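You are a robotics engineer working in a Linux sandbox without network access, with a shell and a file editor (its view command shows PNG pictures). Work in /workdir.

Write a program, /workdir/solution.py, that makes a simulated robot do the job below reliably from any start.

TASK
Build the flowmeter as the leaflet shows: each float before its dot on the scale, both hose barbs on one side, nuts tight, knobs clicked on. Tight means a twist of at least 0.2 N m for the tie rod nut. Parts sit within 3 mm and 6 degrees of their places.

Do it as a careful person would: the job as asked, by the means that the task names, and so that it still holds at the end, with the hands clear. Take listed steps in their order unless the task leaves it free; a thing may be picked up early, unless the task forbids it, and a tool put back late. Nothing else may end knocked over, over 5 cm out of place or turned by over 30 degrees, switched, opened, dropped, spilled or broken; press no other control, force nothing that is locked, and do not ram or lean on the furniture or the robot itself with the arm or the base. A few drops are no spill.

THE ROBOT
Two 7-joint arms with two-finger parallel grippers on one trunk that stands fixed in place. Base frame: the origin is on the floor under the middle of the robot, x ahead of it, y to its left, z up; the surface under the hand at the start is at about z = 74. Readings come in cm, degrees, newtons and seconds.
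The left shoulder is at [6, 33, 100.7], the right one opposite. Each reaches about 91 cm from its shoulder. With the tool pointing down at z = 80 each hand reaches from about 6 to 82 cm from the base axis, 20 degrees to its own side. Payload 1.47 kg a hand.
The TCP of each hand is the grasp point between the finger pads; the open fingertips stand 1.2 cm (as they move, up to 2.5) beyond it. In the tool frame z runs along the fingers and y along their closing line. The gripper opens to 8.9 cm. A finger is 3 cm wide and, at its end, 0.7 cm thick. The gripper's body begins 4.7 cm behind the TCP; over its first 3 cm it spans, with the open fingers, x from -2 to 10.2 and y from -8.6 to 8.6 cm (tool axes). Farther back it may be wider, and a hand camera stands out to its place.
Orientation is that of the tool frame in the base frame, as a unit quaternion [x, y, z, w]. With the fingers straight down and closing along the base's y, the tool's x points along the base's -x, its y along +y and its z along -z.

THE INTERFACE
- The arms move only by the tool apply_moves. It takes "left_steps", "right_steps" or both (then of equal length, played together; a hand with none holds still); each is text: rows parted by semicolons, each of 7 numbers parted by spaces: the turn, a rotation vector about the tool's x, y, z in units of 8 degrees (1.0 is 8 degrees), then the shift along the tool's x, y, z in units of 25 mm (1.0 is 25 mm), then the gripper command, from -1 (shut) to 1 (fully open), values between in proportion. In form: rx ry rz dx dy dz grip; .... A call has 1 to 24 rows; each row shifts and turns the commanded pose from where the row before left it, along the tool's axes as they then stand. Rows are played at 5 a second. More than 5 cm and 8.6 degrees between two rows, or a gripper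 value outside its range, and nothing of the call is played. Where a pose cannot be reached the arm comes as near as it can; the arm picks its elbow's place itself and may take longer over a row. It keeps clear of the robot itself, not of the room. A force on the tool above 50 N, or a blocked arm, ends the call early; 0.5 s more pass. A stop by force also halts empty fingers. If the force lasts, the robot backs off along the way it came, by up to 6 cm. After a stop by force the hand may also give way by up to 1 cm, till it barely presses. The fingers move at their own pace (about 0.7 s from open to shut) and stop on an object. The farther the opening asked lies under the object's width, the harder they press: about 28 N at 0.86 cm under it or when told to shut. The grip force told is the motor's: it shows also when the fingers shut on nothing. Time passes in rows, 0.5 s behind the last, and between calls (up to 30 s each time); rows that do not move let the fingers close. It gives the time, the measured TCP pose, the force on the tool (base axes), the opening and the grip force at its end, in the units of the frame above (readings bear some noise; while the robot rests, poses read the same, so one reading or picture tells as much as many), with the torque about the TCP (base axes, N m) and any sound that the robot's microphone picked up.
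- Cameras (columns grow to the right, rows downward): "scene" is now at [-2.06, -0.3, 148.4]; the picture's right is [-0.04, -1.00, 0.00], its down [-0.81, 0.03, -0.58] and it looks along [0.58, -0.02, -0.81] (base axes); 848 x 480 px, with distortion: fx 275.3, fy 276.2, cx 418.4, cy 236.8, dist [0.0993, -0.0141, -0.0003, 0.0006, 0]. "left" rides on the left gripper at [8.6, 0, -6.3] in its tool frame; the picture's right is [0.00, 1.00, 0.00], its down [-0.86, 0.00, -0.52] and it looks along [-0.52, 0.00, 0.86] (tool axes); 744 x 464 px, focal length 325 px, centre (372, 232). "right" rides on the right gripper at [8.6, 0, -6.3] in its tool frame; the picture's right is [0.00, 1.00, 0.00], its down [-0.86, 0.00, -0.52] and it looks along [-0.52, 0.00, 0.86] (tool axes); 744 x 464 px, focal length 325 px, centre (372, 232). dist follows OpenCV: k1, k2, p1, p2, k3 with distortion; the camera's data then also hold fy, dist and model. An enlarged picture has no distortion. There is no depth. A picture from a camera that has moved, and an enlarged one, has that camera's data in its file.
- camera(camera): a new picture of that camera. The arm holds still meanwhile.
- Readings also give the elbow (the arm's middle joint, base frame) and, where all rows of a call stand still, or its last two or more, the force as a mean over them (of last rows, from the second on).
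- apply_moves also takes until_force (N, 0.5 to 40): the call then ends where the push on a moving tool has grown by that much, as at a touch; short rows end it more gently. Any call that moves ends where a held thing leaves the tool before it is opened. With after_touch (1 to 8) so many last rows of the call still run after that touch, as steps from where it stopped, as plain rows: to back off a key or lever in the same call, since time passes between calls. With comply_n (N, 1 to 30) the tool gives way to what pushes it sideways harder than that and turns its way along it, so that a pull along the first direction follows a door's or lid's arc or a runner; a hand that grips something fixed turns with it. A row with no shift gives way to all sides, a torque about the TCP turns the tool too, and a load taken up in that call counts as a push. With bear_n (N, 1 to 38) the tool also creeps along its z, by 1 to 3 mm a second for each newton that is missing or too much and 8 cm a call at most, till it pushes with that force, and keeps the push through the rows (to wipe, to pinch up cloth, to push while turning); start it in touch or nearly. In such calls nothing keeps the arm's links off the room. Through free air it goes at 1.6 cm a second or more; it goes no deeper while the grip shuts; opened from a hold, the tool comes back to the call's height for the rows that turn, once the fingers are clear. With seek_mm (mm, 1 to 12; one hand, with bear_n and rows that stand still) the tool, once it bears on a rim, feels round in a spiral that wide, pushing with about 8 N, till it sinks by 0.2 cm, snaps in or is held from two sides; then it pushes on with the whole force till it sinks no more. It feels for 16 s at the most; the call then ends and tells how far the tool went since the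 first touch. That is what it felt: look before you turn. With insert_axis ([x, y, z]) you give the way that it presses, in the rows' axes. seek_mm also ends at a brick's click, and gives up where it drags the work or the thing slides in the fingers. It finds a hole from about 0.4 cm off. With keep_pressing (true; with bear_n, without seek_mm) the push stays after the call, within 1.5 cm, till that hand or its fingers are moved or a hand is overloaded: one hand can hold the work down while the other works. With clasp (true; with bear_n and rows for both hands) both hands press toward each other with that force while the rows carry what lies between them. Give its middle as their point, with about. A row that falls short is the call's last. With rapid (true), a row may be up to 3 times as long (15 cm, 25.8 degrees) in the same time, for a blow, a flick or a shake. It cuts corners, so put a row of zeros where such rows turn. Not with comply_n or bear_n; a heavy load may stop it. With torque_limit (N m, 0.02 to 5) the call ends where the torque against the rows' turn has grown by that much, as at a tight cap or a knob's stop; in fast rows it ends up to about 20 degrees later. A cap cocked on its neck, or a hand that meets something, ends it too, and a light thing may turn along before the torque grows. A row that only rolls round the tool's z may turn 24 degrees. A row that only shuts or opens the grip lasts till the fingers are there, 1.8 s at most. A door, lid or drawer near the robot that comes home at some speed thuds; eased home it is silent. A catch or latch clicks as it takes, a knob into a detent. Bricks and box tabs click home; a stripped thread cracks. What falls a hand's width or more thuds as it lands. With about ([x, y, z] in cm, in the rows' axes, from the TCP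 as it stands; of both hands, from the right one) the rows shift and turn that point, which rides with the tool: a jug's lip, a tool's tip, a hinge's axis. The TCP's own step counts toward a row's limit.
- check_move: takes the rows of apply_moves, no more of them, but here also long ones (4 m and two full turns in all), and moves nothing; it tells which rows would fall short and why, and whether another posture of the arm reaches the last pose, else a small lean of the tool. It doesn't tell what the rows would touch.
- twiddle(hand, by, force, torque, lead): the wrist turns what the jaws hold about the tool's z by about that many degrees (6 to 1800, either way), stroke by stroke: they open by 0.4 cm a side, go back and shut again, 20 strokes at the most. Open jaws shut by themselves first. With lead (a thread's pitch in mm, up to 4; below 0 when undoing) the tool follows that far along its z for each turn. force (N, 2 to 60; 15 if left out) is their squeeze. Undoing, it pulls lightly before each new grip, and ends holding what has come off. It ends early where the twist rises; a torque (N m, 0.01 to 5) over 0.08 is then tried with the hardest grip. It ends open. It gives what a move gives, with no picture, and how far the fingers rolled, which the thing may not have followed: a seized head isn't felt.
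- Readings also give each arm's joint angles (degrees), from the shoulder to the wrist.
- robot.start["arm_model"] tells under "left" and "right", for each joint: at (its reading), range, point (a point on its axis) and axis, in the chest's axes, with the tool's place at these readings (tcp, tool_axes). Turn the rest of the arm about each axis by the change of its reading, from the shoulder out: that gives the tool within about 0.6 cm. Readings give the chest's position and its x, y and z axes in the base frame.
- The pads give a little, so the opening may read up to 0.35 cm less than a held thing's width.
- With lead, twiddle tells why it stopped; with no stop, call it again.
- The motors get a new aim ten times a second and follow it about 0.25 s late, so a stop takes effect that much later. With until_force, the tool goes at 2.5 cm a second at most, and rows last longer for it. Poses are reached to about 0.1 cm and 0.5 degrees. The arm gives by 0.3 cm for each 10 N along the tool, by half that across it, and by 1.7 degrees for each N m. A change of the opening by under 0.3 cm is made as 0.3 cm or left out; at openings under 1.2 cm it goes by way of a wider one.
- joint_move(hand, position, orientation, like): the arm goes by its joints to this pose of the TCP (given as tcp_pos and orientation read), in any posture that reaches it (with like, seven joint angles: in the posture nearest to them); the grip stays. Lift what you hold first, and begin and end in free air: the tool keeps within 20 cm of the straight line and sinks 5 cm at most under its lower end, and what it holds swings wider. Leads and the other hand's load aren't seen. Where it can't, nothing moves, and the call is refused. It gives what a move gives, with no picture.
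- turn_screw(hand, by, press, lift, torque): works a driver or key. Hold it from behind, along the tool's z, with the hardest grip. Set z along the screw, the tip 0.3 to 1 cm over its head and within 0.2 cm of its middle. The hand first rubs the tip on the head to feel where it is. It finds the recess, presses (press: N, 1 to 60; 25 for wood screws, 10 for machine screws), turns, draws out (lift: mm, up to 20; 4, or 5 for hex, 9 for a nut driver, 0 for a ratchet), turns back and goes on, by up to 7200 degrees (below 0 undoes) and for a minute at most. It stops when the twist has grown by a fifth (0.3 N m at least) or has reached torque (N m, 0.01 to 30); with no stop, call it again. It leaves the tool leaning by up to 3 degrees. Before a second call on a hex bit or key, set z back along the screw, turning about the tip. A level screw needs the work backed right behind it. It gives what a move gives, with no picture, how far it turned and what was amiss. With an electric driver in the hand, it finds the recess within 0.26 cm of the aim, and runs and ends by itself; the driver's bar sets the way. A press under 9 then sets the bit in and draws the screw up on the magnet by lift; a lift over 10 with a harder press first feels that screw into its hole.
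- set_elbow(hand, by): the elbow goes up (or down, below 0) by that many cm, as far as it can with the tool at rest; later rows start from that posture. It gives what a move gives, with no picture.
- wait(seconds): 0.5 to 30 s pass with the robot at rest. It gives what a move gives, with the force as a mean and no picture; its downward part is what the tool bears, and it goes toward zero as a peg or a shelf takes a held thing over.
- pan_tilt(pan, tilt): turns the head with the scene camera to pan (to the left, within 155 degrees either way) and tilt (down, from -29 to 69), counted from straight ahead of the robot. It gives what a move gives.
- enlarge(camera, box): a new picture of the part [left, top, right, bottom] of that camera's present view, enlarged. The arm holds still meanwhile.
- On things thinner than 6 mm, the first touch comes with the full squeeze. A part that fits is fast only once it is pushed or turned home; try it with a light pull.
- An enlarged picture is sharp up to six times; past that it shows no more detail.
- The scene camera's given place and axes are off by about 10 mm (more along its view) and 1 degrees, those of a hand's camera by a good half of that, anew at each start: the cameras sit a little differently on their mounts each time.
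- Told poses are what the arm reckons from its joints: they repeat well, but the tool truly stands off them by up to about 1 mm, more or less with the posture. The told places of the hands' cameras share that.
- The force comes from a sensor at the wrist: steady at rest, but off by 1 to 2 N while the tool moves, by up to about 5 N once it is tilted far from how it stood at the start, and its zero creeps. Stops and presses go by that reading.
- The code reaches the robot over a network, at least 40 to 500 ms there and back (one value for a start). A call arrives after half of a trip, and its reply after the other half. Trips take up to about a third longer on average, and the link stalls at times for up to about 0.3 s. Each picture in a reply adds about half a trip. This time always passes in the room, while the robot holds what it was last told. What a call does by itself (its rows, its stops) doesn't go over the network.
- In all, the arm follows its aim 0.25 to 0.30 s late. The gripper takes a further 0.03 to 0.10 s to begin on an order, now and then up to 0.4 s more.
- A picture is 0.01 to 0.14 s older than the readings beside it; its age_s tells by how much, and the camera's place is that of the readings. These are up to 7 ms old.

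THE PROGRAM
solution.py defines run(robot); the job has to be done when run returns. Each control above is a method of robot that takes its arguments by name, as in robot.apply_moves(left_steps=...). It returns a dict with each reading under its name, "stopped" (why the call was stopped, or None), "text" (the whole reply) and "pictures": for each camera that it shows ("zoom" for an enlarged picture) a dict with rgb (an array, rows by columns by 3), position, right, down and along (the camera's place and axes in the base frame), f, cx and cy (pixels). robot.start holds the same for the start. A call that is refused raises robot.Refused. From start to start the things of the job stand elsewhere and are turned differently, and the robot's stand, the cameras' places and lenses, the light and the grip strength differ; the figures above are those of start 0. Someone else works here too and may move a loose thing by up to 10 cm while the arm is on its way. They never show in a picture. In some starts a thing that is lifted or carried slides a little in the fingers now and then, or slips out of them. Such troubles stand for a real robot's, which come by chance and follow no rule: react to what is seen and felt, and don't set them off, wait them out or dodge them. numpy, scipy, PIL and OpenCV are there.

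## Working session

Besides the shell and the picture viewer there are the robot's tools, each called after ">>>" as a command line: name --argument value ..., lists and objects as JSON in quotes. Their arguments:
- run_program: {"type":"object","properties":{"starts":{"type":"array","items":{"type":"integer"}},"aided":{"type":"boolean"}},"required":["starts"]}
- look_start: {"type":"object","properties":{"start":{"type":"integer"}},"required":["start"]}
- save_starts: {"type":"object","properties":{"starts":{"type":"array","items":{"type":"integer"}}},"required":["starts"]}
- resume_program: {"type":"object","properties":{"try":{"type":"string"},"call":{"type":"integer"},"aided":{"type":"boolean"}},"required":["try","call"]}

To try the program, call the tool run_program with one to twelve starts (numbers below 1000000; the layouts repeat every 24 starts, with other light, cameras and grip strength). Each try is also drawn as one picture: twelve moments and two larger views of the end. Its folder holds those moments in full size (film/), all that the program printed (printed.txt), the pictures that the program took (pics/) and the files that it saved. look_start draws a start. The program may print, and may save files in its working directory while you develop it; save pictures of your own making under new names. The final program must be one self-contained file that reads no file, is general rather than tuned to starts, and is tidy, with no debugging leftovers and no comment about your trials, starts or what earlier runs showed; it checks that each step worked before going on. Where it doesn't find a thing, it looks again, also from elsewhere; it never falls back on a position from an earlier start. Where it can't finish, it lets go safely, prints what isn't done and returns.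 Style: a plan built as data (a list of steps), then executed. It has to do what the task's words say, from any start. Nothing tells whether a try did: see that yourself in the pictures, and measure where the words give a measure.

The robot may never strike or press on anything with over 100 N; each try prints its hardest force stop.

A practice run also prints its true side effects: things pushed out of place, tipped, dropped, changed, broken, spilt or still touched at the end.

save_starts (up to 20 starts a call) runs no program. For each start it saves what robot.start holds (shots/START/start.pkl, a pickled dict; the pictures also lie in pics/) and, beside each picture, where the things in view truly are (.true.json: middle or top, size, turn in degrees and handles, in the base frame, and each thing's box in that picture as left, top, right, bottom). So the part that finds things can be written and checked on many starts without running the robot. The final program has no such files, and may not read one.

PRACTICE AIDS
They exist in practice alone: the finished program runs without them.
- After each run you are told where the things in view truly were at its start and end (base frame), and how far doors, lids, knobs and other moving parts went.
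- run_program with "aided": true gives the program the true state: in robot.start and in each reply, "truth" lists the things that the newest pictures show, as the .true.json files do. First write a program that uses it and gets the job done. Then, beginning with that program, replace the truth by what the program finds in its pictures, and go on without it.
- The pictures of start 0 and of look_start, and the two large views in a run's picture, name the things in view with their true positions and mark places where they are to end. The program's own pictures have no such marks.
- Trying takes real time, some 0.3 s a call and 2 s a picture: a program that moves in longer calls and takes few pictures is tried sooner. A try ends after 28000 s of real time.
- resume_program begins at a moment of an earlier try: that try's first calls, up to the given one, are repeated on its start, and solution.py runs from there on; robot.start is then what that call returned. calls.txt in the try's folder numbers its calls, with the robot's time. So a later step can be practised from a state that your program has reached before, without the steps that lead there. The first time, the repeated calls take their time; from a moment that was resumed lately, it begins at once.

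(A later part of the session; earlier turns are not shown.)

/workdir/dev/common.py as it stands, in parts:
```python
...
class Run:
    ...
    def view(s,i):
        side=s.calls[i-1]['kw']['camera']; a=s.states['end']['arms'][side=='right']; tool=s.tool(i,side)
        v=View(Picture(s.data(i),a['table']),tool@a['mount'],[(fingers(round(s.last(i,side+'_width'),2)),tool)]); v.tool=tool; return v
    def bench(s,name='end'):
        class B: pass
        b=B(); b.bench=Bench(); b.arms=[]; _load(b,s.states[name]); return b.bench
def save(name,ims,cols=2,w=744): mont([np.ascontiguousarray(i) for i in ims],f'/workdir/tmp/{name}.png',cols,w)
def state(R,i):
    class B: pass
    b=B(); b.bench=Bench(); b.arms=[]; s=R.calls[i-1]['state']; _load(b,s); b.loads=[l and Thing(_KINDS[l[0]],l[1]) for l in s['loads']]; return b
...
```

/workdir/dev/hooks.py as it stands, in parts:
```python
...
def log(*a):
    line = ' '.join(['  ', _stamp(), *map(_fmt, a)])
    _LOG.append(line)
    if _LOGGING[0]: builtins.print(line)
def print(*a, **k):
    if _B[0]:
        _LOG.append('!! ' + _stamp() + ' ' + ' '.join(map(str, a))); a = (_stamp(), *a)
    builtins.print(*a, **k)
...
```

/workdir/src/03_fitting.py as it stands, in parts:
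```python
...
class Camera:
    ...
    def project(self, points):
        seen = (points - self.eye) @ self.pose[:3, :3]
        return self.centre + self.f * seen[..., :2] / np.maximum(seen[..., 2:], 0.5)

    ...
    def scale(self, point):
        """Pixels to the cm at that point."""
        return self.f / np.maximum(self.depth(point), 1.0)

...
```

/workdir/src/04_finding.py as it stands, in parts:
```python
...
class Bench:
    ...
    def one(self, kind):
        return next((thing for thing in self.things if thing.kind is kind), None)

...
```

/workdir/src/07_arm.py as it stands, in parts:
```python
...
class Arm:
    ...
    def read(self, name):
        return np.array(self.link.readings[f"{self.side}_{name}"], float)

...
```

```bash
cd /workdir; cat src/09*
```

```text
# ---------------------------------------------------------------- taking, placing and fastening

SEARCH = ((0, 0), (0.12, 0), (-0.12, 0), (0, 0.12), (0, -0.12), (0.24, 0), (-0.24, 0))
NUT_PITCH_MM, NUT_TORQUE_NM = 1.25, 0.3
PLATE_TILT, PLATE_PLAY = 8.0, 1.3
KNOB_PRESS = 34.0


class Handler(Cell):
    """Takes things up and puts them down. Whatever goes wrong raises Setback."""

    def fetch(self, things, *planners):
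        """Takes one of the things after a close look, by the first planner that finds a transfer. Gives that."""
        def choose(things):
            for planner in planners:
                if transfers := list(filter(None, map(planner, things))):
                    return min(transfers, key=lambda transfer: transfer.cost)
            if things[0].kind.round:
                self.drag_out(things[0])
            raise Setback(f"there is no way to move the {kind.name}")

        kind, shunned = things[0].kind, len(self.planner.shunned)
        transfer = choose(things)
        for _ in range(4):
            arm, self.watch = transfer.arm, transfer.thing.middle
            self.planner.shunned.append(transfer.pick)
            self.travel(arm, shift(z=LOOK_HEIGHT) @ transfer.pick, kind.opening)
            thing = self.inspect(arm, transfer.thing)
            del self.planner.shunned[shunned:]
            if thing.kind is not kind:
                raise Setback(f"what seemed a {kind.name} is a {thing.kind.name}")
            transfer = choose([thing])
            log("plan", transfer)  # DEV
            distance, angle = apart(arm.aim, shift(z=LOOK_HEIGHT) @ transfer.pick)
            if transfer.arm is arm and distance < 2.5 and angle < 17:
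                self.grasp(transfer)
                return transfer
        raise Setback(f"no hold on the {kind.name} is settled on")

    def drag_out(self, thing):
        """Bears on a part that cannot be taken with the shut fingertips, and drags it toward open ground."""
        thing.lost = True
        arm, pose, way = self.planner.dragging(thing)
        log("drag", thing.kind.name, arm.side, pose, way)  # DEV
        self.planner.shunned.append(pose)
        self.travel(arm, shift(z=2.5) @ pose, 0.0)
        self.bench.forget(thing)
        self.watch = thing.middle + way
        if arm.feel(shift(z=-0.8) @ pose, 3, 0.2):
            arm.play(arm.rows_along([frame(way) @ arm.aim], 0.3), bear_n=3)
            arm.aim = arm.pose

    def close_on(self, arm, pose, kind):
        """Comes straight down to a pose and shuts the fingers on a thing of that kind."""
        self.planner.shunned.append(pose)
        opening = arm.opening
        arm.follow([shift(z=arm.perch - pose[2, 3] - 1) @ pose], step=1.5)
        if arm.feel(pose, 6, 0.4):
            raise Setback(f"the fingers met something on their way down to the {kind.name}")
        arm.settle(pose, fingertip(kind.width) * Z)
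        arm.grip(0.0)
        log("grip", kind.name, arm.width, arm.read("gripper_force"), arm.read("force"))  # DEV
        if not arm.holds(kind):
            arm.grip(opening)
            raise Setback(f"the fingers did not close on the {kind.name}")

    def grasp(self, transfer):
        arm, kind = transfer.arm, transfer.thing.kind
        if self.planner.space(transfer.thing).at_work(transfer.pick, kind.opening) < 0.4:
            arm.grip(kind.release)
        if kind.colour or transfer.thing.fallen:
            self.bench.forget(transfer.thing)
        self.close_on(arm, transfer.pick, kind)
        origin = (inverse(arm.pose) @ transfer.pick @ transfer.hold)[:3, 3] * (1, 0, 1)
        arm.load, arm.tries = Thing(kind, frame(origin, transfer.hold[:3, :3])), 0
        self.bench.forget(transfer.thing)
        stopped = arm.feel(shift(z=LOOK_HEIGHT if transfer.thing.on else 2.0) @ arm.aim, 15, 0.5)
        self.check_load(arm)
        if stopped:
            self.let_go(arm).on = transfer.thing.on
            raise Setback(f"the {kind.name} does not come away")

    def check_load(self, arm):
        if not arm.holds(arm.load.kind):
            raise Setback(f"the {arm.load.kind.name} has slipped out of the fingers")

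    def measure_hold(self, arm, views):
        """Finds how the load sits in the fingers, where it may have slid down. A rubber cup is squashed there."""
        kind, rigid = arm.load.kind, arm.pose @ arm.load.pose
        squash = np.diag([1, (arm.width + 0.03) / (2 * CUP.shape.high[1]), 1, 1]) if kind is CUP else np.eye(4)
        views = [view.behind(placed(thing for thing in self.bench.things if thing.kind is BASE or thing.seat))
                 for view in views]
        pivot = frame(carry(arm.pose, (fingertip(kind.width) - 0.7) * Z), rigid[:3, :3])

        def search(sunk, along, up, angle, tries):
            found = fit(views, kind.shape, shift(z=-sunk) @ rigid @ squash, (along, 0, up, 0, angle, 0),
                        (0, 0.05, 0, 0.7, 0, 0.3 * (not kind.round)), pivot, tries)
            log("hold", kind.name, found, inverse(rigid @ squash) @ found.pose)  # DEV
            return found

        best = prefer(search(0, 0.3, 0.3, 4, 3), search(0.5, 0.6, 1.0, 8, 6), 0.03)
        if best.support < 0.65:
            best = prefer(best, search(0, 1.0, 1.2, 20, 6), 0.03)
        if best.support < 0.35:
            raise Setback(f"the {kind.name} does not show in the fingers")
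        arm.load.pose = inverse(arm.pose) @ best.pose @ inverse(squash)

    def find_mouth(self, base, seat, view):
        """Where the mouth of the cup or tube at a seat is."""
        taker = next(thing for thing in self.bench.riders(base)
                     if thing.kind is seat.into and thing.seat and thing.seat.place[0] == seat.place[0])
        found = fit([view.behind(self.neighbours(taker))], taker.kind.shape, taker.pose, (0.3, 0.3, 0, 0, 0, 0))
        log("mouth", taker.kind.name, found, inverse(taker.pose) @ found.pose)  # DEV
        if found.support < 0.35:
            raise Setback(f"the {taker.kind.name} does not show in its place")
        return carry(found.pose, taker.kind.shape.high[2] * Z)

    def take_aim(self, arm, goal, target):
        """Holds the load just above its target and measures both. Gives the target as corrected."""
        kind, across = arm.load.kind, target[:3, 1]
        aside = 4.0 * (kind is BLOCK and goal.seat is not None)
        sideways = aside * across * np.sign(across @ (arm.chain.shoulder - target[:3, 3]))
        self.travel(arm, frame(sideways + goal.hover * Z) @ target @ inverse(arm.load.pose))
        self.check_load(arm)
        near_end = 0 if kind.round else (kind.shape.high[0] - 1) * np.sign(arm.load.pose[0, 0])
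        views = [arm.look(), arm.look(carry(arm.pose @ arm.load.pose, near_end * X) - sideways / 2, 7 + aside)]
        if kind not in PLATES:
            self.measure_hold(arm, views)
        if goal.seat:
            base, views = self.bench.one(BASE), [view.behind(arm.held()) for view in views]
            on_base = inverse(base.pose) @ target
            self.refit(base, views)
            target = base.pose @ on_base
            if goal.seat.into in (CUP, TUBE):
                target[:2, 3] = self.find_mouth(base, goal.seat, views[1])[:2]
        return target

    def lead_in(self, arm, goal, target):
        """Starts a plate in its slot, corner first, however it has slid or swung in the fingers. Tells if it did.

        The corner feels for the deck beside the slot, dips into the slot and feels for its end. That tells how the
        plate hangs, so that it can be turned level.
        """
        plate = arm.load
        end = np.sign(carry(inverse(plate.pose), fingertip(0) * Z)[0])
        to_corner = shift(end * plate.kind.shape.high[0])
        slot_end = target @ shift(z=goal.entry) @ to_corner

        def corner():
            return (inverse(slot_end) @ arm.pose @ plate.pose @ to_corner)[:3, 3]

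        def hold_corner(aside, height):
            tilted = slot_end @ shift(-end * PLATE_PLAY, aside, height) @ turn(Y, end * PLATE_TILT)
            arm.settle(tilted @ inverse(plate.pose @ to_corner), (plate.pose @ to_corner)[:3, 3])

        hold_corner(0.55 * np.sign(goal.seat.place[1]), 1.8)
        if not arm.feel(shift(z=-3.0) @ arm.aim, 3, 0.13):
            raise Setback(f"the {plate.kind.name} does not touch the base where it should")
        log("  square", corner(), arm.read("force"))  # DEV
        plate.pose = inverse(arm.pose) @ shift(z=-corner()[2]) @ arm.pose @ plate.pose
        arm.rise(0.5)
        hold_corner(0, 0.4)
        if arm.feel(shift(z=-0.9) @ arm.aim, 3, 0.12):
            log("  lead-in stopped", corner())  # DEV
            return False
        if not arm.feel(frame(2.2 * PLATE_PLAY * end * slot_end[:3, 0]) @ arm.aim, 2.5, 0.12):
            log("  lead-in found no end", corner())  # DEV
            return False
        log("  lead-in", corner(), end, arm.read("force"), arm.read("moment"))  # DEV
        beyond, _, depth = corner()
        swung = np.degrees((beyond - 0.1 * end) / plate.kind.shape.high[2])
        pivot = slot_end @ shift(z=depth)
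        if arm.feel(pivot @ turn(Y, -end * PLATE_TILT - swung) @ inverse(pivot) @ arm.aim, 4, 0.15):
            log("  levelling stopped", corner())  # DEV
            return False
        plate.pose = inverse(arm.pose) @ shift(z=pivot[2, 3] - (arm.pose @ plate.pose)[2, 3]) @ arm.pose @ plate.pose
        return True

    def insert(self, arm, goal, target):
        """Feels the load down to the target, giving way where it wedges. Tells whether it got there."""
        tool = target @ inverse(arm.load.pose)
        if np.linalg.norm((tool - arm.aim)[:2, 3]) > 0.6:
            arm.follow([shift(z=goal.hover) @ tool], step=1.5)
        at_rest = arm.read("force")
        if arm.load.kind not in PLATES or not goal.seat:
            arm.settle(shift(z=goal.entry + 0.45) @ tool, arm.load.pose[:3, 3])
        elif not self.lead_in(arm, goal, target):
            return False
        tip = arm.load.pose[:3, 3]
        height = carry(arm.pose, tip)[2] - target[2, 3]
        for _ in range(4):
            arm.feel(shift(z=-height - 0.3 * goal.firm) @ arm.aim, goal.push, 0.12)
            self.check_load(arm)
            height, push = carry(arm.pose, tip)[2] - target[2, 3], (arm.read("force") - at_rest) * (1, 1, 0)
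            log("  felt", carry(arm.pose, tip) - target[:3, 3], arm.read("force") - at_rest)  # DEV
            if height < goal.slack or height > goal.entry - 0.3 or np.linalg.norm(push) < 1:
                break
            arm.play([frame(0.07 * unit(push)) @ arm.aim])
        return height < goal.slack

    def deliver(self, arm, goal):
        """Lowers the load into its place at a goal, and keeps hold of it. Gives the pose that it was aimed at."""
        place = self.planner.placing(arm, goal)
        if place is None:
            raise Setback(f"there is no way to bring the {arm.load.kind.name} to its place")
        self.planner.shunned.append(place)
        target, self.watch = place @ arm.load.pose, place[:3, 3]
        for along, across in SEARCH:
            target = self.take_aim(arm, goal, target)
            if self.insert(arm, goal, frame(along * np.cross(place[:3, 1], Z) + across * place[:3, 1]) @ target):
                return target
            arm.back_off()
        raise Setback(f"the {arm.load.kind.name} does not go in")

    def let_go(self, arm):
        """Opens the fingers and lifts them clear. Gives the thing as it is thought to stand."""
        thing = Thing(arm.load.kind, arm.pose @ arm.load.pose)
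        arm.load = None
        self.bench.things.append(thing)
        arm.grip(thing.kind.release)
        arm.rise(3.0)
        return thing

    def set_down(self, arm, halt):
        self.deliver(arm, halt)
        thing = self.let_go(arm)
        thing.pose = shift(z=TABLE - carry(thing.pose, thing.kind.shape.cloud)[:, 2].min()) @ thing.pose

    def put_away(self, arm):
        """Sets the load down on a free spot, the way up that it is held."""
        held = Thing(arm.load.kind, arm.pose @ arm.load.pose)
        upright = frame(rotation=arm.load.pose[:3, :3])
        for halt in self.planner.halts(held, stance_of(FINGERS_DOWN @ upright), [arm]):
            if self.planner.placing(arm, halt) is not None:
                return self.set_down(arm, halt)
        raise Setback(f"there is no room to put down the {held.kind.name}")

    def recover(self):
        """Gets the hands clear after a setback, and looks for whatever has gone missing."""
        slipped = None
        for arm in self.arms:
            if arm.load and not arm.holds(arm.load.kind):
                slipped, arm.load, self.watch = arm.load.kind, None, arm.pose[:3, 3]
            arm.back_off()
        for kind in STOCK:
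            if kind is slipped or not self.accounted_for(kind):
                self.search(kind)
        for arm in self.carriers():
            if arm.tries != 1 and arm.load.kind not in PLATES:
                self.put_away(arm)

    def give_up(self):
        """Frees the hands and parks them, as far as that can be done."""
        for arm in self.arms:
            with suppress(Setback):
                arm.back_off()
                if arm.load and arm.holds(arm.load.kind):
                    self.put_away(arm)
            with suppress(Setback):
                if arm.load:
                    arm.feel(shift(z=TABLE - arm.aim[2, 3]) @ arm.aim, 3, 0.4)
                    self.let_go(arm)
                self.park(arm)


class Builder(Handler):
    """The skills that the plan's steps name. Each one checks its work and raises Setback if it has failed."""

    def look_round(self):
        """Calibrates the hands' cameras and finds the things of the job."""
        views = [arm.calibrate() for arm in self.arms if arm.mount is MOUNT]
        self.survey(lambda _: all(map(self.accounted_for, STOCK)) and self.bench.dots, views=views)
        self.need(BASE)

    def draw_near(self):
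        """Draws the base within easy reach by its tie rods, first moving aside whatever is in the way."""
        for _ in range(14):
            base, = self.need(BASE)
            course = self.planner.course(base)
            if course is None:
                break
            if course.in_the_way:
                clearing = partial(self.planner.clearing, toward=base.middle, keep_out=course.ground)
                transfer = self.fetch(course.in_the_way[:1], clearing)
                self.set_down(transfer.arm, transfer.goal)
            else:
                self.tow(base, course)

    def tow(self, base, course):
        arm, rod, on_base, self.watch = course.arm, course.rod * X, inverse(base.pose) @ course.grip, base.middle
        log("tow", course.rod, course.bearing, course.length, arm.side, lean_of(course.grip))  # DEV
        self.travel(arm, shift(z=ROD_LOOK_HEIGHT) @ course.grip, ROD.opening)
        self.refit(base, [arm.look()])
        self.close_on(arm, base.pose @ on_base, ROD)
        start = arm.pose
        way = carry(base.pose @ tow(course.rod, course.bearing, course.length), rod) - carry(base.pose, rod)
        try:
            stopped = arm.feel(frame(way) @ arm.aim, 25, 0.45)
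        finally:
            self.bench.move(base, base.pose @ tow(course.rod, course.bearing, apart(start, arm.pose)[0]))
            arm.grip(ROD.release)
        arm.back_off()
        self.refit(base, [arm.look()], (0.8, 0.8, 0, 0, 0, 20), base.pose @ frame(rod))
        if stopped:
            raise Setback("the base met something on its way")

    def place(self, seat):
        """Puts a part into its seat, fetching it unless a hand still holds it. Gives the arm and the part's aim."""
        for _ in range(5):
            base, = self.need(BASE)
            goal = seat_goal(seat, base.pose)
            for arm in self.carriers():
                arm.tries += 1
                return arm, self.deliver(arm, goal)
            things = self.need(seat.kind)
            transfer = self.fetch([thing for thing in things if thing.on is base] or things,
                                  partial(self.planner.transfer, goal=goal), partial(self.planner.detour, goal=goal))
            if transfer.goal is not goal:
                self.set_down(transfer.arm, transfer.goal)
        raise Setback(f"the {seat.kind.name} does not come to stand as it should")

    def book(self, thing, seat):
        """Notes a part as built in."""
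        base = self.bench.one(BASE)
        spin = heading_of(base.pose[:3, :3].T @ thing.pose[:3, 0]) if thing.kind.round else 0
        thing.pose, thing.on, thing.seat, thing.fallen = base.pose @ flat(*seat.place, spin), base, seat, False

    def sight_part(self, arm, thing):
        """Looks for a part at its seat. Tells whether it is in it, and gives its pose if it shows elsewhere nearby."""
        kind, seated = thing.kind, thing.pose
        middle = carry(seated, (kind.shape.middle if kind in FLOATS else kind.shape.high)[2] * Z)
        view = arm.look(middle, 7) if kind.round else arm.look()
        if kind in FLOATS:
            share = (view.lookup(view.picture.classify(1.5), carry(seated, kind.shape.cloud)) == kind.colour).mean()
            log("float", share)  # DEV
            return share > 0.2, None
        view, yaw = view.behind(self.neighbours(thing)), 0.5 * (not kind.round)
        best = fit([view], kind.shape, seated, (0.15, 0.15, 0.15, 0, 0, 0), (0, 0, 0, 1.5, 1.5, yaw), seated)
        log("verify", kind.name, best, inverse(seated) @ best.pose)  # DEV
        if best.support < 0.7:
            best = prefer(best, fit([view], kind.shape, seated @ shift(z=0.7), (0.6, 0.6, 0.8, 6, 6, 0),
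                                    (0, 0, 0, 0, 0, yaw), seated, 5), 0.15)
            log("wide", kind.name, best, inverse(seated) @ best.pose)  # DEV
        if best.support < 0.55:
            return False, None
        distance, angle = apart(seated, best.pose)
        return distance < 0.35 and angle < 5, best.pose

    def check_seat(self, thing):
        """As sight_part, but from other sides too if need be."""
        (base,), seat, found = self.need(BASE), thing.seat, None
        arm = min(self.arms, key=lambda arm: np.linalg.norm(arm.pose[:3, 3] - thing.middle))
        top = carry(base.pose, (*seat.place[:2], max(seat.mouth, seat.place[2] + thing.kind.shape.high[2])))
        facing = (lambda ways: np.abs(ways @ base.pose[:3, 1]) > 0.33) if thing.kind in PLATES else None
        for look in range(3):
            if look or facing or np.linalg.norm(arm.pose[:3, 3] - top) > 9:
                self.refit(base, [self.look_at(arm, top, facing)])
            sits, pose = self.sight_part(arm, thing)
            if sits:
                return True, pose
            found = found if pose is None else pose
        return False, found

    def confirm(self, seat):
        """Checks that a part sits in its seat. If not, it counts as loose again."""
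        thing = self.bench.occupant(seat)
        sits, pose = self.check_seat(thing)
        if sits:
            return
        if pose is not None:
            thing.pose, thing.seat = pose, None
            raise Setback(f"the {thing.kind.name} does not sit right")
        self.bench.forget(thing)
        found = self.search(thing.kind, limit=4)
        if found is None:
            print(f"The {thing.kind.name} was felt to go in, but it does not show clearly.")
            self.bench.things.append(thing)
        elif np.linalg.norm(found.middle - thing.middle) < 0.35 and angle_between(found.pose[:3, 2], Z) < 5:
            self.book(found, seat)
        else:
            raise Setback(f"the {thing.kind.name} has fallen off")

    def install(self, seat):
        arm, _ = self.place(seat)
        self.book(self.let_go(arm), seat)

    def drop_float(self, seat):
        """Installs the float that has the colour of the scale's dot behind that tube."""
        if not self.survey(lambda _: self.bench.dots, self.need(SCALE)[0].middle):
            raise Setback("the dots on the scale cannot be read")
        seat = replace(seat, kind=self.bench.dots[seat.place[0]])
        if not self.accounted_for(seat.kind):
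            fallen_in = Thing(seat.kind, np.eye(4))
            self.book(fallen_in, seat)
            if self.check_seat(fallen_in)[0]:
                self.bench.things.append(fallen_in)
                return
        self.install(seat)

    def screw_on(self, seat):
        """Starts a nut on its rod, centres the hand on the rod, and turns until the twist has risen."""
        arm, target = self.place(seat)
        nut, arm.load, stopped = arm.load, None, None
        log("nut hold", nut.pose)  # DEV
        for angle in (240, 1440, 1440, 1440, 1440, 1440):
            stopped = self.link.call("twiddle", hand=arm.side, by=angle, force=20, torque=NUT_TORQUE_NM,
                                     lead=NUT_PITCH_MM)["stopped"]
            arm.aim, arm.opening = arm.pose, arm.width
            log("twiddle", extra(self.link.readings), (arm.pose @ nut.pose - target)[:3, 3], arm.pose[:2, 3] - target[:2, 3])  # DEV
            if stopped or (arm.pose @ nut.pose)[2, 3] < target[2, 3] - seat.drop - 0.5:
                break
            arm.follow([flat(*target[:2, 3], arm.aim[2, 3], heading_of(arm.aim[:3, 0])) @ turn(X, 180)])
        arm.load = nut
        thing = self.let_go(arm)
        if "twist" not in (stopped or ""):
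            self.bench.forget(thing)
            raise Setback("the nut has not become tight")
        self.book(thing, seat)

    def click_on(self, seat):
        """Sets a knob on its stem and presses it with the shut fingers until it is heard to snap on."""
        self.link.sounds = ""
        arm, target = self.place(seat)
        thing = self.let_go(arm)
        thing.on = self.bench.one(BASE)
        on_top = frame(carry(target, KNOB.shape.high[2] * Z), arm.aim[:3, :3]) @ shift(z=-fingertip(0))
        arm.grip(0.0)
        arm.follow([shift(z=0.8) @ on_top], step=1.0)
        at_rest = arm.read("force")
        arm.feel(shift(z=-1.2) @ on_top, 6, 0.12)
        for _ in range(14):
            push = arm.read("force") - at_rest
            log("press", self.link.sounds, arm.pose[:3, 3] - on_top[:3, 3], push)  # DEV
            if self.link.clicked() or push[2] > KNOB_PRESS or arm.play([shift(*0.03 * push[:2], -0.3) @ arm.aim]):
                break
        arm.follow([shift(z=2.0) @ on_top], step=1.0)
        arm.grip(KNOB.release)
        if not self.link.clicked():
            raise Setback("the knob has not clicked on")
        self.book(thing, seat)

    def stand_back(self):
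        for arm in self.arms:
            self.park(arm)
```

```bash
cd /workdir; cat src/10*; cat dev/hooks.py dev/drops.py build.py
```

```text
# ---------------------------------------------------------------- the plan

@dataclass
class Step:
    name: str
    skill: callable
    seat: Seat = None


ATTEMPTS = 12
PLAN = [
    Step("look round", Builder.look_round),
    Step("base within reach", Builder.draw_near),
    *(Step(f"seal cup {n}", Builder.install, Seat(CUP, (x, 0, FLOOR), DECK, DECK, drop=0.35, firm=False))
      for n, x in enumerate(COLUMNS, 1)),
    *(Step(f"flow tube {n}", Builder.install, Seat(TUBE, (x, 0, 2.6), 4.5, 4.5, into=CUP, lean=40))
      for n, x in enumerate(COLUMNS, 1)),
    *(Step(f"float {n}", Builder.drop_float, Seat(None, (x, 0, 5.2), 13.1, 13.1, 0.85, TUBE, 7.3, firm=False, push=5))
      for n, x in enumerate(COLUMNS, 1)),
    *(Step(f"float stop {n}", Builder.install, Seat(STOP, (x, 0, 12.4), 13.1, 13.1, 0.45, TUBE))
      for n, x in enumerate(COLUMNS, 1)),
    Step("tube guard", Builder.install, Seat(GUARD, (0, -SLOT, FLOOR), DECK, DECK, lean=50, push=4)),
    Step("scale plate", Builder.install, Seat(SCALE, (0, SLOT, FLOOR), DECK, DECK, lean=50, push=4)),
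    Step("valve block", Builder.install, Seat(BLOCK, (0, 0, SHOULDER), ROD_TOP, SHOULDER, lean=40, push=6)),
    *(Step(f"nut {n}", Builder.screw_on, Seat(NUT, (x, 0, 15.7), ROD_TOP, ROD_TOP, drop=0.7, lean=1, push=4))
      for n, x in enumerate(RODS, 1)),
    *(Step(f"knob {n}", Builder.click_on, Seat(KNOB, (x, 0, 16.15), 17.1, 16.5, into=BLOCK, drop=0.35, lean=1))
      for n, x in enumerate(COLUMNS, 1)),
    Step("stand back", Builder.stand_back),
]


def carry_out(builder, step):
    """Does a step, and begins it anew after each setback. Tells whether it is done."""
    builder.planner.shunned = []
    mark(builder, step)  # DEV
    for attempt in range(ATTEMPTS):
        try:
            if attempt:
                builder.recover()
            if step.seat is None:
                step.skill(builder)
                return True
            if not builder.bench.occupant(step.seat):
                step.skill(builder, step.seat)
            builder.confirm(step.seat)
            return True
        except Setback as setback:
            print(f"{step.name}: {setback}")
    return False


def run(robot):
    builder = Builder(robot)
    steps = begin(builder, PLAN)  # DEV
    for number, step in enumerate(steps):
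        if not carry_out(builder, step):
            builder.give_up()
            print("Not done:", ", ".join(step.name for step in PLAN[number:]))
            return
    print("The flowmeter is built.")


# DEV hooks
import pickle, base64, zlib, time, builtins, traceback
np.set_printoptions(precision=2, suppress=True, linewidth=200)
_B = [None]; _REC = []; _LOG = []; _LOGGING = [False]
def extra(reply):
    return [l[:120] for l in reply['text'].split('\n') if l and not l.startswith(('left', 'right', 'time_s', 'chest', 'head pan'))]
def _fmt(a):
    if isinstance(a, Fit): return 'sup %.2f/%d' % (a.support, a.tested)
    if isinstance(a, Transfer): return '%s %s cost %.1f lean %.0f/%.0f pick %s hdg %.0f/%.0f hold %s to %s' % (a.arm.side, a.thing.kind.name, a.cost, lean_of(a.pick), lean_of(a.place), a.pick[:3, 3], heading_of(a.pick[:3, 0]), heading_of(a.place[:3, 0]), a.hold[:3, 3], a.place[:3, 3])
    if isinstance(a, np.ndarray) and a.shape == (4, 4): return '%s rot %s' % (a[:3, 3], rotation_vector(a).round(1))
    return str(a)
def _stamp():
    return '[%d %.0fs]' % (len(_REC), _B[0].link.readings['time_s']) if _B[0] else ''
def log(*a):
    line = ' '.join(['  ', _stamp(), *map(_fmt, a)])
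    _LOG.append(line)
    if _LOGGING[0]: builtins.print(line)
def print(*a, **k):
    if _B[0]:
        _LOG.append('!! ' + _stamp() + ' ' + ' '.join(map(str, a))); a = (_stamp(), *a)
    builtins.print(*a, **k)
_KINDS = {k.name: k for k in SMALL + LARGE + [TUBE, SCALE, GUARD]}
def _dump(b, full=True):
    T = b.bench.things; seats = [s.seat for s in PLAN]
    ix = lambda t: next((k for k, o in enumerate(T) if o is t), None)
    return dict(calls=len(_REC), things=[(t.kind.name, t.pose.copy(), ix(t.on), next((k for k, s in enumerate(seats) if s and s.place == t.seat.place), None) if t.seat else None, t.lost, t.fallen) for t in T],
                bare=np.packbits(b.bench.bare) if full else None, rim=b.bench.rim, dots={x: k.name for x, k in b.bench.dots.items()}, ahead=b.ahead,
                loads=[a.load and (a.load.kind.name, a.load.pose.copy()) for a in b.arms],
                arms=[dict(aim=a.aim, opening=a.opening, parked=a.parked, mount=a.mount, table=a.table, lens=a.lens) for a in b.arms])
def _load(b, d):
    T = [Thing(_KINDS[n], p, None, None if s is None else PLAN[s].seat, *l) for n, p, o, s, *l in d['things']]
    for t, e in zip(T, d['things']): t.on = None if e[2] is None else T[e[2]]
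    b.bench.things = T; b.bench.rim = d['rim']; b.bench.dots = {x: _KINDS[n] for x, n in d.get('dots', {}).items()}; b.ahead = d['ahead']; b.watch = None
    if d['bare'] is not None: b.bench.bare = np.unpackbits(d['bare'])[:len(GROUND)] > 0
    for a, e in zip(b.arms, d['arms']): a.__dict__.update(e)
_STATES = {}
def mark(b, step):
    _STATES[step.name] = _dump(b)
    _LOG.append('== %s  call %d  t %.0f cpu %.0f' % (step.name, len(_REC), b.link.readings['time_s'], time.process_time()))
_call = Link.call
def _rec_call(self, control, **kw):
    r = _call(self, control, **kw)
    e = {k: v for k, v in r.items() if k not in ('pictures', 'arm_model')}
    e['pictures'] = {c: {**{k: v for k, v in p.items() if k != 'rgb'}, 'sum': int(np.asarray(p['rgb'], np.int64).sum())} for c, p in r.get('pictures', {}).items()}
    _REC.append(dict(control=control, kw=kw, reply=e, aims=[a.aim for a in _B[0].arms], state=_dump(_B[0], False) if control in ('camera', 'enlarge') else None))
    x = [l for l in extra(r) if control in ('apply_moves', 'set_elbow', 'joint_move') and 'changed by as much' not in l]
    if x: log('  robot:', x)
    return r
Link.call = _rec_call
def begin(b, plan):
    _B[0] = b
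    if RESUME:
        d = pickle.loads(zlib.decompress(base64.b64decode(RESUME))); _load(b, d)
    names = [s.name for s in plan]
    return [s for s in plan[names.index(FIRST) if FIRST else 0:names.index(LAST) + 1 if LAST else None] if not any(s.name.startswith(k) for k in SKIP)]
_run = run
def run(robot):
    t = time.process_time()
    try:
        _run(robot)
    except Exception:
        print(traceback.format_exc()[-900:])
    finally:
        b = _B[0]; _STATES['end'] = _dump(b)
        print('END cpu %.0f' % (time.process_time() - t))
        start = {k: v for k, v in robot.start.items() if k != 'pictures'}
        open('log.txt', 'w').write('\n'.join(_LOG) + '\n')
        pickle.dump(dict(start=start, calls=_REC, states=_STATES, opts=(RESUME, FIRST, LAST, SKIP)), open('rec.pkl', 'wb'))
def told(b, kind):
    T = [t for t in b.link.readings.get('truth', []) if kind.name in t['name']]
    return 'TRUTH %s' % [(t['centre'], t['tilt']) for t in T] if T else ''

# DEV: lets a load go in mid-carry, to try the recovery
import random
_STEP = [None]
_mark = mark
def mark(b, step):
    _STEP[0] = step.name; _mark(b, step)
_follow = Arm.follow
def _drop_follow(self, *legs, step=4.5):
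    share = DROPS.get(_STEP[0])
    if not (self.load and len(legs) == 3 and share is not None):
        return _follow(self, *legs, step=step)
    del DROPS[_STEP[0]]
    start, targets = self.aim, []
    for leg in legs:
        if len(leg) > 1 or max(np.divide(apart(self.aim, leg[0]), (0.05, 0.3))) > 1:
            targets += [self.aim] * bool(targets) + self.rows_along(leg, step); self.aim = targets[-1]
    self.aim = start
    k = int(share * len(targets)); targets = (targets + [targets[-1]] * 4)[:k + 3]
    if len(targets) > 24:
        self.play(targets[:-24]); k -= len(targets) - 24; targets = targets[-24:]
    rows = []
    for n, target in enumerate(targets):
        change, self.aim = inverse(self.aim) @ target, target
        opening = 0.0 if n < k else self.load.kind.release
        rows.append(" ".join(f"{x:.6f}" for x in (*rotation_vector(change) / 8, *change[:3, 3] / 2.5, 2 * opening / FULL_OPENING - 1)))
    at = targets[min(k + 1, len(targets) - 1)] @ self.load.pose
    print('DROP', self.load.kind.name, 'share %.2f' % share, 'at', at[:3, 3] - TABLE * Z, 'in base', carry(inverse(_B[0].bench.one(BASE).pose), at[:3, 3]))
    self.link.call("apply_moves", **{f"{self.side}_steps": ";".join(rows)})
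    self.grip(0.0); self.aim = self.pose; _B[0].dropped = at
    raise Setback("the held thing left the tool")
Arm.follow = _drop_follow
DROPS = {}
"""build.py [final] [first=STEP] [last=STEP] [skip=a,b] [from=RUNDIR]"""
import glob,sys,pickle,base64,zlib,re
o=dict(a.split('=') if '=' in a else (a,1) for a in sys.argv[1:])
s=''.join(open(f).read() for f in sorted(glob.glob('/workdir/src/[0-9]*.py')))
if 'final' in o:
    s=s.replace("    steps = begin(builder, PLAN)  # DEV\n","").replace("for step in steps:","for step in PLAN:").replace("enumerate(steps)","enumerate(PLAN)")
    s=''.join(l for l in s.splitlines(True) if not l.rstrip().endswith('# DEV'))
else:
    res=None
    if 'from' in o:
        d=pickle.load(open(glob.glob('/workdir/runs/'+o['from']+'*/rec.pkl')[0],'rb'))['states'][o['first']]; res=base64.b64encode(zlib.compress(pickle.dumps(d))).decode(); print('resume at call',d['calls'])
    s+=open('/workdir/dev/hooks.py').read()+'RESUME, FIRST, LAST, SKIP = %r, %r, %r, %r\n'%(res,o.get('first'),o.get('last'),[k for k in o.get('skip','').split(',') if k])
if 'with' in o:
    s+=''.join(open('/workdir/dev/%s.py'%k).read() for k in o['with'].split(','))
open('/workdir/solution.py','w').write(s); compile(s,'s','exec'); print(len(s.splitlines()),'lines')
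```

```bash
cd /workdir; sed -n 205,268p src/06*; cat dev/t13.py dev/t17.py dev/common.py dev/drops_data.py; cat dev/fake.py
```

```text
    def gap(pose):
        return space.under_way(pose, opening, arm.load)

    def climb(pose, posture, height):
        """A pose at that height that is reached in a straight line, and its posture."""
        rise, need = max(0.0, height - pose[2, 3]), np.clip(gap(pose) - 0.35, 0.05, 1.2) if gap(pose) > 0.1 else -np.inf
        vias = np.array([shift(*offset, rise) @ pose for offset in SIDESTEPS])
        postures, strain = arm.chain.solve(vias, posture)
        for index in np.argsort(strain + np.linalg.norm(SIDESTEPS, axis=1) / 2)[:min(12, np.isfinite(strain).sum())]:
            shares = spaced(0, 1, 1.5 / (apart(pose, vias[index])[0] + 1e-3))[1:]
            if gap(vias[index]) > 2 and all(gap(between(pose, vias[index], share)) > need for share in shares):
                return vias[index], postures[index]
        return None

    end, strain = arm.chain.solve(goal)
    if np.isinf(strain[0]):
        raise Setback("a pose is out of reach")
    lowest = max(goal[2, 3], arm.aim[2, 3]) if arm.load else TABLE + ROD_TOP + 5
    for height in lowest + np.array([0, 2, 4, 6, 8, 11, 14, 17, 21, 26]):
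        up, down = climb(arm.aim, arm.posture, height), climb(goal, end[0], height)
        if not up or not down:
            continue
        postures = up[1] + spaced(0, 1, 3 / (np.abs(down[1] - up[1]).max() + 1))[1:, None] * (down[1] - up[1])
        across = list(arm.chain.forward(postures)[0])[:-1]
        if all(gap(pose) > 2 for pose in across) and all(space.arm_gap(arm.chain, q) > 2 for q in postures[::3]):
            return [[up[0]], across + [down[0]], [goal]]
    raise Setback("there is no free way for the hand")


def cheapest_way(spots, tolls, start, end):
    """A smooth line over some of the spots from start to end, along which the tolls add up to the least."""
    tree = cKDTree(spots)
    links = tree.sparse_distance_matrix(tree, 4.6 * CELL, output_type="coo_matrix")
    links.data *= tolls[links.row] + tolls[links.col]
    first, last = tree.query([start, end])[1]
    way, onward = [first], dijkstra(links, indices=last, return_predecessors=True)[1]
    while onward[way[-1]] >= 0:
        way.append(onward[way[-1]])
    corners = np.vstack([start, spots[way[1:-1]], end])
    marks = np.append(0, np.cumsum(np.linalg.norm(np.diff(corners, axis=0), axis=1)))
    line = np.column_stack([np.interp(np.linspace(0, marks[-1], 100), marks, values) for values in corners.T])
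    padded = np.pad(line, ((99, 99), (0, 0)), "reflect", reflect_type="odd")
    return gaussian_filter1d(padded, 150 / marks[-1], axis=0)[99:-99]


def low_route(space, arm, goal):
    """Legs that carry a load low and over bare table, where it takes least harm if it slips. None if there are none."""
    chain, start, end = arm.chain, arm.aim[:3, 3] * (1, 1, 0), goal[:3, 3] * (1, 1, 0)
    final, strain = chain.solve(goal)
    if np.isinf(strain[0]) or np.linalg.norm(end - start) < 4:
        return None
    postures = np.linspace(arm.posture, final[0], 200)
    swing = chain.forward(postures)[0]
    load = carry(arm.load.pose, arm.load.kind.shape.cloud)
    points = np.vstack([load, fingers(arm.load.kind.width).cloud, BODY.cloud])

    def distances(spots):
        return np.linalg.norm(spots - start, axis=1), np.linalg.norm(spots - end, axis=1)

    def hand_over(spots):
        """For each spot: the hand's pose over it, at height zero, and a posture that is near that."""
        gone, left = distances(spots)
        stage = np.round(199 * np.clip((gone / (gone + left) - 0.12) / 0.68, 0, 1)).astype(int)
        poses = swing[stage]
exec(open('/workdir/dev/fake.py').read()); exec(open('/workdir/dev/drops_data.py').read())
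C=drop_cases(); ims=[]; NV=int(sys.argv[1]); sel=list(map(int,sys.argv[2:]))
for k,(R,name,s,calls,T) in enumerate(C):
    if sel and k not in sel: continue
    B=R.bench(name); kind=_KINDS[s['kind']]; t0=time.time()
    V=[R.view(c) for c in calls[:NV]]; near=s['near']
    things=B.near(near*(1,1,0)+TABLE*Z)
    V=[v.behind(placed([B.one(LEAFLET)])) for v in V]
    f=fit_tumbled(V,kind,s['last'],placed(things))
    c=np.array(T['centre']); mid=lambda p:carry(p,kind.shape.middle+(kind is BLOCK)*X*0)
    if not f: print(k,'none'); continue
    print(k,s['kind'],'%.1fs'%(time.time()-t0),'err %.1f sup %.2f/%d'%(np.linalg.norm(mid(f.pose)-c),f.support,f.tested),'tilt %d/%.0f yaw %d/%.0f'%(T['tilt'],angle_between(f.pose[:3,2],Z),T['yaw'],heading_of(f.pose[:3,0])),'swung %.0f'%wrap(T['yaw']-heading_of(s['last'][:3,0])),'|',' '.join(re.findall(r'\((0\.\d+, \d+)',_LOG[-1])),flush=True)
exec(open('/workdir/dev/fake.py').read()); exec(open('/workdir/dev/drops_data.py').read())
C=drop_cases(); ims=[]
for k in map(int,sys.argv[1:]):
    R,name,s,calls,T=C[k]; B=R.bench(name); kind=_KINDS[s['kind']]
    V=[R.view(c) for c in calls[:4]]; things=B.near(s['near']*(1,1,0)+TABLE*Z)
    f=fit_tumbled(V,kind,s['last'],placed(things)); c=np.array(T['centre']); print(T,carry(f.pose,kind.shape.middle))
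    for v in V:
        p=v.project(c); h=9*v.scale(c); z=240/h
        M=np.array([[z,0,240-z*p[0]],[0,z,240-z*p[1]]]); im=cv2.warpAffine(v.picture.rgb,M,(480,480),flags=cv2.INTER_CUBIC)
        for u in v.behind(placed(things)).outline(kind.shape,f.pose,spacing=6)[1]: cv2.circle(im,tuple(map(int,np.round(M@[*u,1]))),1,(255,0,255),-1)
        ims.append(im)
save('a',ims,4,480)
import sys,pickle,glob,json,time,os
sys.path.insert(0,'/workdir')
from mont import mont
for f in sorted(glob.glob('/workdir/src/[0-9]*.py')):
    exec(compile(open(f).read(),f,'exec'))
exec(compile(open('/workdir/dev/hooks.py').read(),'/workdir/dev/hooks.py','exec')); RESUME=FIRST=LAST=None; SKIP=[]
np.set_printoptions(precision=3,suppress=True,linewidth=160)
def draw(view,items,col=(255,0,255),im=None):
    im=view.picture.rgb.copy() if im is None else im
    for shape,pose in items:
        _,px,n=view.outline(shape,pose,spacing=4)
        for u in px: cv2.circle(im,(int(round(u[0]*16)),int(round(u[1]*16))),10,col,-1,cv2.LINE_AA,4)
    return im
PAL=np.zeros((256,3),np.uint8)
for c,v in ((TAN,(190,160,120)),(GREY,(120,120,130)),(DARK,(30,30,30)),(WHITE,(255,255,255)),(GREEN,(0,200,0)),(BLUE,(0,60,255)),(RED,(255,0,0)),(GOLD,(255,220,0))): PAL[c]=v
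PAL[0]=(120,0,120)
def toolpose(st,h): return frame(st[h+'_tcp_pos'],Rotation.from_quat(st[h+'_orientation']).as_matrix())
def shot(n): return pickle.load(open(f'/workdir/shots/{n}/start.pkl','rb'))
def truth(n):
    t=json.load(open(f'/workdir/shots/{n}/pics/000_scene.true.json')); return t['things'] if isinstance(t,dict) else t
def geofit(items,G,x,sp,fixed=(),reaches=(8,6,4,3,3,2.5,2,2),gs=.15):
    """items(x) -> [(view, shapefn, pose)]"""
    keys=[k for k in G if k not in fixed]; nx=len(x); x=np.array(x,float)
    from scipy.spatial import cKDTree
    for reach in reaches:
        M=[]
        for v,sf,p in items(x):
            s=sf(G);eye=carry(inverse(p),v.eye); step=max(5/v.scale(carry(p,s.middle)),s.radius/100)
            pts,px,n=v.outline(s,p); off,cl=v.nearest_edges(px,n,reach)
            idx=cKDTree(s.edges(eye,step)[0]).query(pts)[1]
            M.append((eye,step,idx,n,(px*n).sum(1)+off,cl,pts))
        def res(x,g=None):
            return np.concatenate([(v.project(carry(p,pts if g is None else sf(g).edges(e,st)[0][idx]))*n).sum(1)-fo for (v,sf,p),(e,st,idx,n,fo,cl,pts) in zip(items(x),M)])
        r=res(x); J=np.column_stack([(res(x+1e-4*e)-r)/1e-4 for e in np.eye(nx)]+[(res(x,{**G,k:G[k]+1e-7})-r)/1e-7 for k in keys]); cl=np.concatenate([m[5] for m in M]); d=np.zeros(J.shape[1])
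        P=np.r_[np.array(sp,float)**-2,np.ones(len(keys))/gs**2]
        for _ in range(8):
            W=J.T*cl/(1+((r+J@d)/(.3*reach))**2)**2/4; d=-np.linalg.solve(W@J+np.diag(P),W@r+P*np.r_[x,np.zeros(len(keys))])
        x=x+d[:nx]; G={**G,**{k:G[k]+e for k,e in zip(keys,d[nx:])}}
    print({k:round(float(v),3) for k,v in G.items()},'med',np.median(abs(r)))
    return G,x
class Run:
    def __init__(s,pre):
        s.dir=sorted(glob.glob('/workdir/runs/'+pre+'*/rec.pkl'))[0][:-8]; s.r=pickle.load(open(s.dir+'/rec.pkl','rb')); s.calls=s.r['calls']; s.states=s.r['states']
        files=[f for f in sorted(glob.glob(s.dir+'/pics/*.png'),key=lambda f:int(os.path.basename(f).split('_')[0])) if not os.path.basename(f).startswith('000_')]
        s.files={}; k=0
        for i,c in enumerate(s.calls,1):
            if c['control'] in('camera','enlarge'): s.files[i]=files[k] if k<len(files) else None; k+=1
    def last(s,i,key):
        for c in s.calls[:i][::-1]:
            if key in c['reply']: return c['reply'][key]
        return s.r['start'][key]
    def data(s,i):
        c=s.calls[i-1]; p=dict(list(c['reply']['pictures'].values())[0]); p['rgb']=cv2.imread(s.files[i])[...,::-1]
        if int(p['rgb'].astype(np.int64).sum())!=p['sum']: print('picture differs',i,s.files[i])
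        return p
    def tool(s,i,side): return frame(s.last(i,side+'_tcp_pos'),Rotation.from_quat(s.last(i,side+'_orientation')).as_matrix())
    def view(s,i):
        side=s.calls[i-1]['kw']['camera']; a=s.states['end']['arms'][side=='right']; tool=s.tool(i,side)
        v=View(Picture(s.data(i),a['table']),tool@a['mount'],[(fingers(round(s.last(i,side+'_width'),2)),tool)]); v.tool=tool; return v
    def bench(s,name='end'):
        class B: pass
        b=B(); b.bench=Bench(); b.arms=[]; _load(b,s.states[name]); return b.bench
def save(name,ims,cols=2,w=744): mont([np.ascontiguousarray(i) for i in ims],f'/workdir/tmp/{name}.png',cols,w)
def state(R,i):
    class B: pass
    b=B(); b.bench=Bench(); b.arms=[]; s=R.calls[i-1]['state']; _load(b,s); b.loads=[l and Thing(_KINDS[l[0]],l[1]) for l in s['loads']]; return b
def over(R,i,j=None,crop=None):
    """picture of call i with the state known at picture call j"""
    v=R.view(i); b=state(R,j or i); side=R.calls[i-1]['kw']['camera']; im=draw(v,placed(b.bench.things),(0,255,255)); l=b.loads[side=='right']
    if l: im=draw(v,[(l.kind.shape,v.tool@l.pose)],(255,0,255),im)
    return im
import re
class Still:
    def __init__(s,R,c,b):
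        s.side=R.calls[c-1]['kw']['camera']; s.pose=R.tool(c,s.side); s.width=R.last(c,s.side+'_width'); s.load=b.loads[s.side=='right']
def holds(pre,kind=''):
    for d in sorted(glob.glob('/workdir/runs/'+pre+'*')):
        R=Run(os.path.basename(d)); seen=set()
        for m in re.finditer(r'\[(\d+) \d+s\] hold (.*?) sup',open(d+'/log.txt').read()):
            c=int(m[1])
            if c not in seen and re.search(kind,m[2]): seen.add(c); yield R,c
def drop_cases(pre='019'):
    out=[]
    for d in sorted(glob.glob('/workdir/runs/'+pre+'*'),key=lambda s:int(s.split('start')[1])):
        R=Run(os.path.basename(d)+'/'[:0]) if False else None
        R=Run.__new__(Run); Run.__init__(R,os.path.basename(d))
        for name,s in R.states.items():
            if name.startswith('after') and 'span' in s:
                calls=[c for c in R.files if s['span'][0]<c<=s['span'][1]]
                T=[t for c in calls for t in R.calls[c-1]['reply'].get('truth',[]) if s['kind'].split()[-1] in t['name']]
                out.append((R,name,s,calls,T[-1] if T else None))
    return out
exec(open('/workdir/dev/common.py').read())
KINDS={k.name:k for k in SMALL+LARGE}
class FakeArm:
    def __init__(s,S,h):
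        s.side=h; s.chain=Chain(S['arm_model'][h],frame(S['chest position'],np.array(S['chest axes']).T)); s.posture=np.array([0,10,0,100,0,80,0.]); s.aim=s.chain.forward(s.posture[None])[0][0]; s.parked=True; s.load=None
def layout(n):
    L,rim=pickle.load(open('/workdir/tmp/benches.pkl','rb'))[n]; B=Bench(); B.rim=rim; B.bare=B.inland(GROUND)>0
    for name,p in L:
        k=KINDS[name]; t=Thing(k,p)
        if k.colour and any(o.kind.colour and np.linalg.norm(o.middle-t.middle)<2 for o in B.things): continue
        B.things+=[t]+[Thing(h,p@q,t) for h,q in k.holds]
    S=shot(n); return B,[FakeArm(S,h) for h in('left','right')]
def plot(B,arms,extra=(),title=''):
    s=4; im=np.full((100*s,150*s,3),255,np.uint8); P=lambda p:np.round(np.stack([(75-p[...,1])*s,(90-p[...,0])*s],-1)).astype(np.int32)
    for u in P(GROUND[B.inland(GROUND)>0]): cv2.circle(im,tuple(map(int,u)),2,(235,225,200),-1)
    for a in arms:
        for r in(62,66): cv2.circle(im,tuple(map(int,P(a.chain.shoulder))),r*s,(200,200,255),1)
        cv2.circle(im,tuple(map(int,P(a.chain.shoulder))),10*s,(100,100,100),1)
    for t in B.things:
        col=tuple(map(int,PAL[t.kind.colour])) if t.kind.colour not in(0,WHITE) else (120,120,120)
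        for h in t.kind.shape.hulls: cv2.polylines(im,[cv2.convexHull(P(carry(t.pose,h)))],True,col,1,cv2.LINE_AA)
    for sh,p,col in extra:
        for h in sh.hulls: cv2.polylines(im,[cv2.convexHull(P(carry(p,h)))],True,col,1,cv2.LINE_AA)
    cv2.putText(im,title,(5,40),0,.7,(0,0,0),1); return im
class FakeRobot:
    class Refused(Exception): pass
    def __init__(s,start): s.start=start
def cell_at(R,call,st='end'):
    """a Builder with the readings after that call and the state named (or that of a picture call)"""
    S=dict(R.r['start']); b=Builder(FakeRobot(S))
    for c in R.calls[:call]: b.link.readings.update(c['reply'])
    full=R.states['end']; _load(b,full)
    if st!='end':
        d=R.states[st] if isinstance(st,str) else R.calls[st-1]['state']; bare=b.bench.bare; _load(b,d); b.bench.bare=bare
        for a,l in zip(b.arms,d['loads']): a.load=l and Thing(_KINDS[l[0]],l[1])
    for a in b.arms: a.aim=a.pose
    return b
```

```bash
cd /workdir; cat > dev/g1.py <<'EOF'
exec(open('/workdir/dev/fake.py').read())
ims=[];L=[]
for d in sorted(glob.glob('/workdir/runs/018*')):
    R=Run(os.path.basename(d))
    for m in re.finditer(r'\[(\d+) \d+s\] verify tube guard (.*)',open(d+'/log.txt').read()):
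        c=int(m[1]); print(os.path.basename(d),c,m[2]); L.append((R,c))
for R,c in L[:6]:
    v=R.view(c); b=state(R,c); g=b.bench.one(GUARD)
    p=v.project(g.middle); z=300/(8*v.scale(g.middle))
    M=np.array([[z,0,300-z*p[0]],[0,z,300-z*p[1]]]); ims.append(cv2.warpAffine(v.picture.rgb,M,(600,600),flags=cv2.INTER_CUBIC))
save('a',ims,3,600)
EOF
python dev/g1.py
```

```text
018_start49 255 sup 0.74/174 [-0.02  0.04 -0.04] rot [ 0.4  0.1 -0.2]
018_start51 296 sup 0.80/178 [ 0.02  0.06 -0.07] rot [ 0.2 -0.1  0.3]
018_start53 270 sup 0.76/128 [ 0.09  0.02 -0.01] rot [ 0.  -0.1  0. ]
018_start54 255 sup 0.76/171 [ 0.01  0.09 -0.04] rot [ 0.4  0.1 -0.2]
018_start58 250 sup 0.67/174 [ 0.04  0.03 -0.03] rot [-0.   0.   0.1]
018_start59 334 sup 0.73/184 [-0.02 -0.01 -0.03] rot [-0.2 -0.  -0.2]
018_start61 449 sup 0.75/157 [ 0.02  0.02 -0.05] rot [ 0.3 -0.4  0.2]
018_start63 434 sup 0.77/183 [ 0.08  0.05 -0.09] rot [ 0.3 -0.1  0.2]
018_start66 286 sup 0.86/176 [-0.01  0.07 -0.08] rot [ 0.2  0.  -0.2]
018_start67 261 sup 0.75/172 [ 0.03  0.01 -0.04] rot [-0.1 -0.1  0.1]
018_start68 298 sup 0.82/170 [-0.01 -0.09 -0.06] rot [-0.   0.1  0.4]
018_start71 289 sup 0.72/177 [-0.04 -0.09  0.06] rot [-0.1  0.3  0.1]
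```

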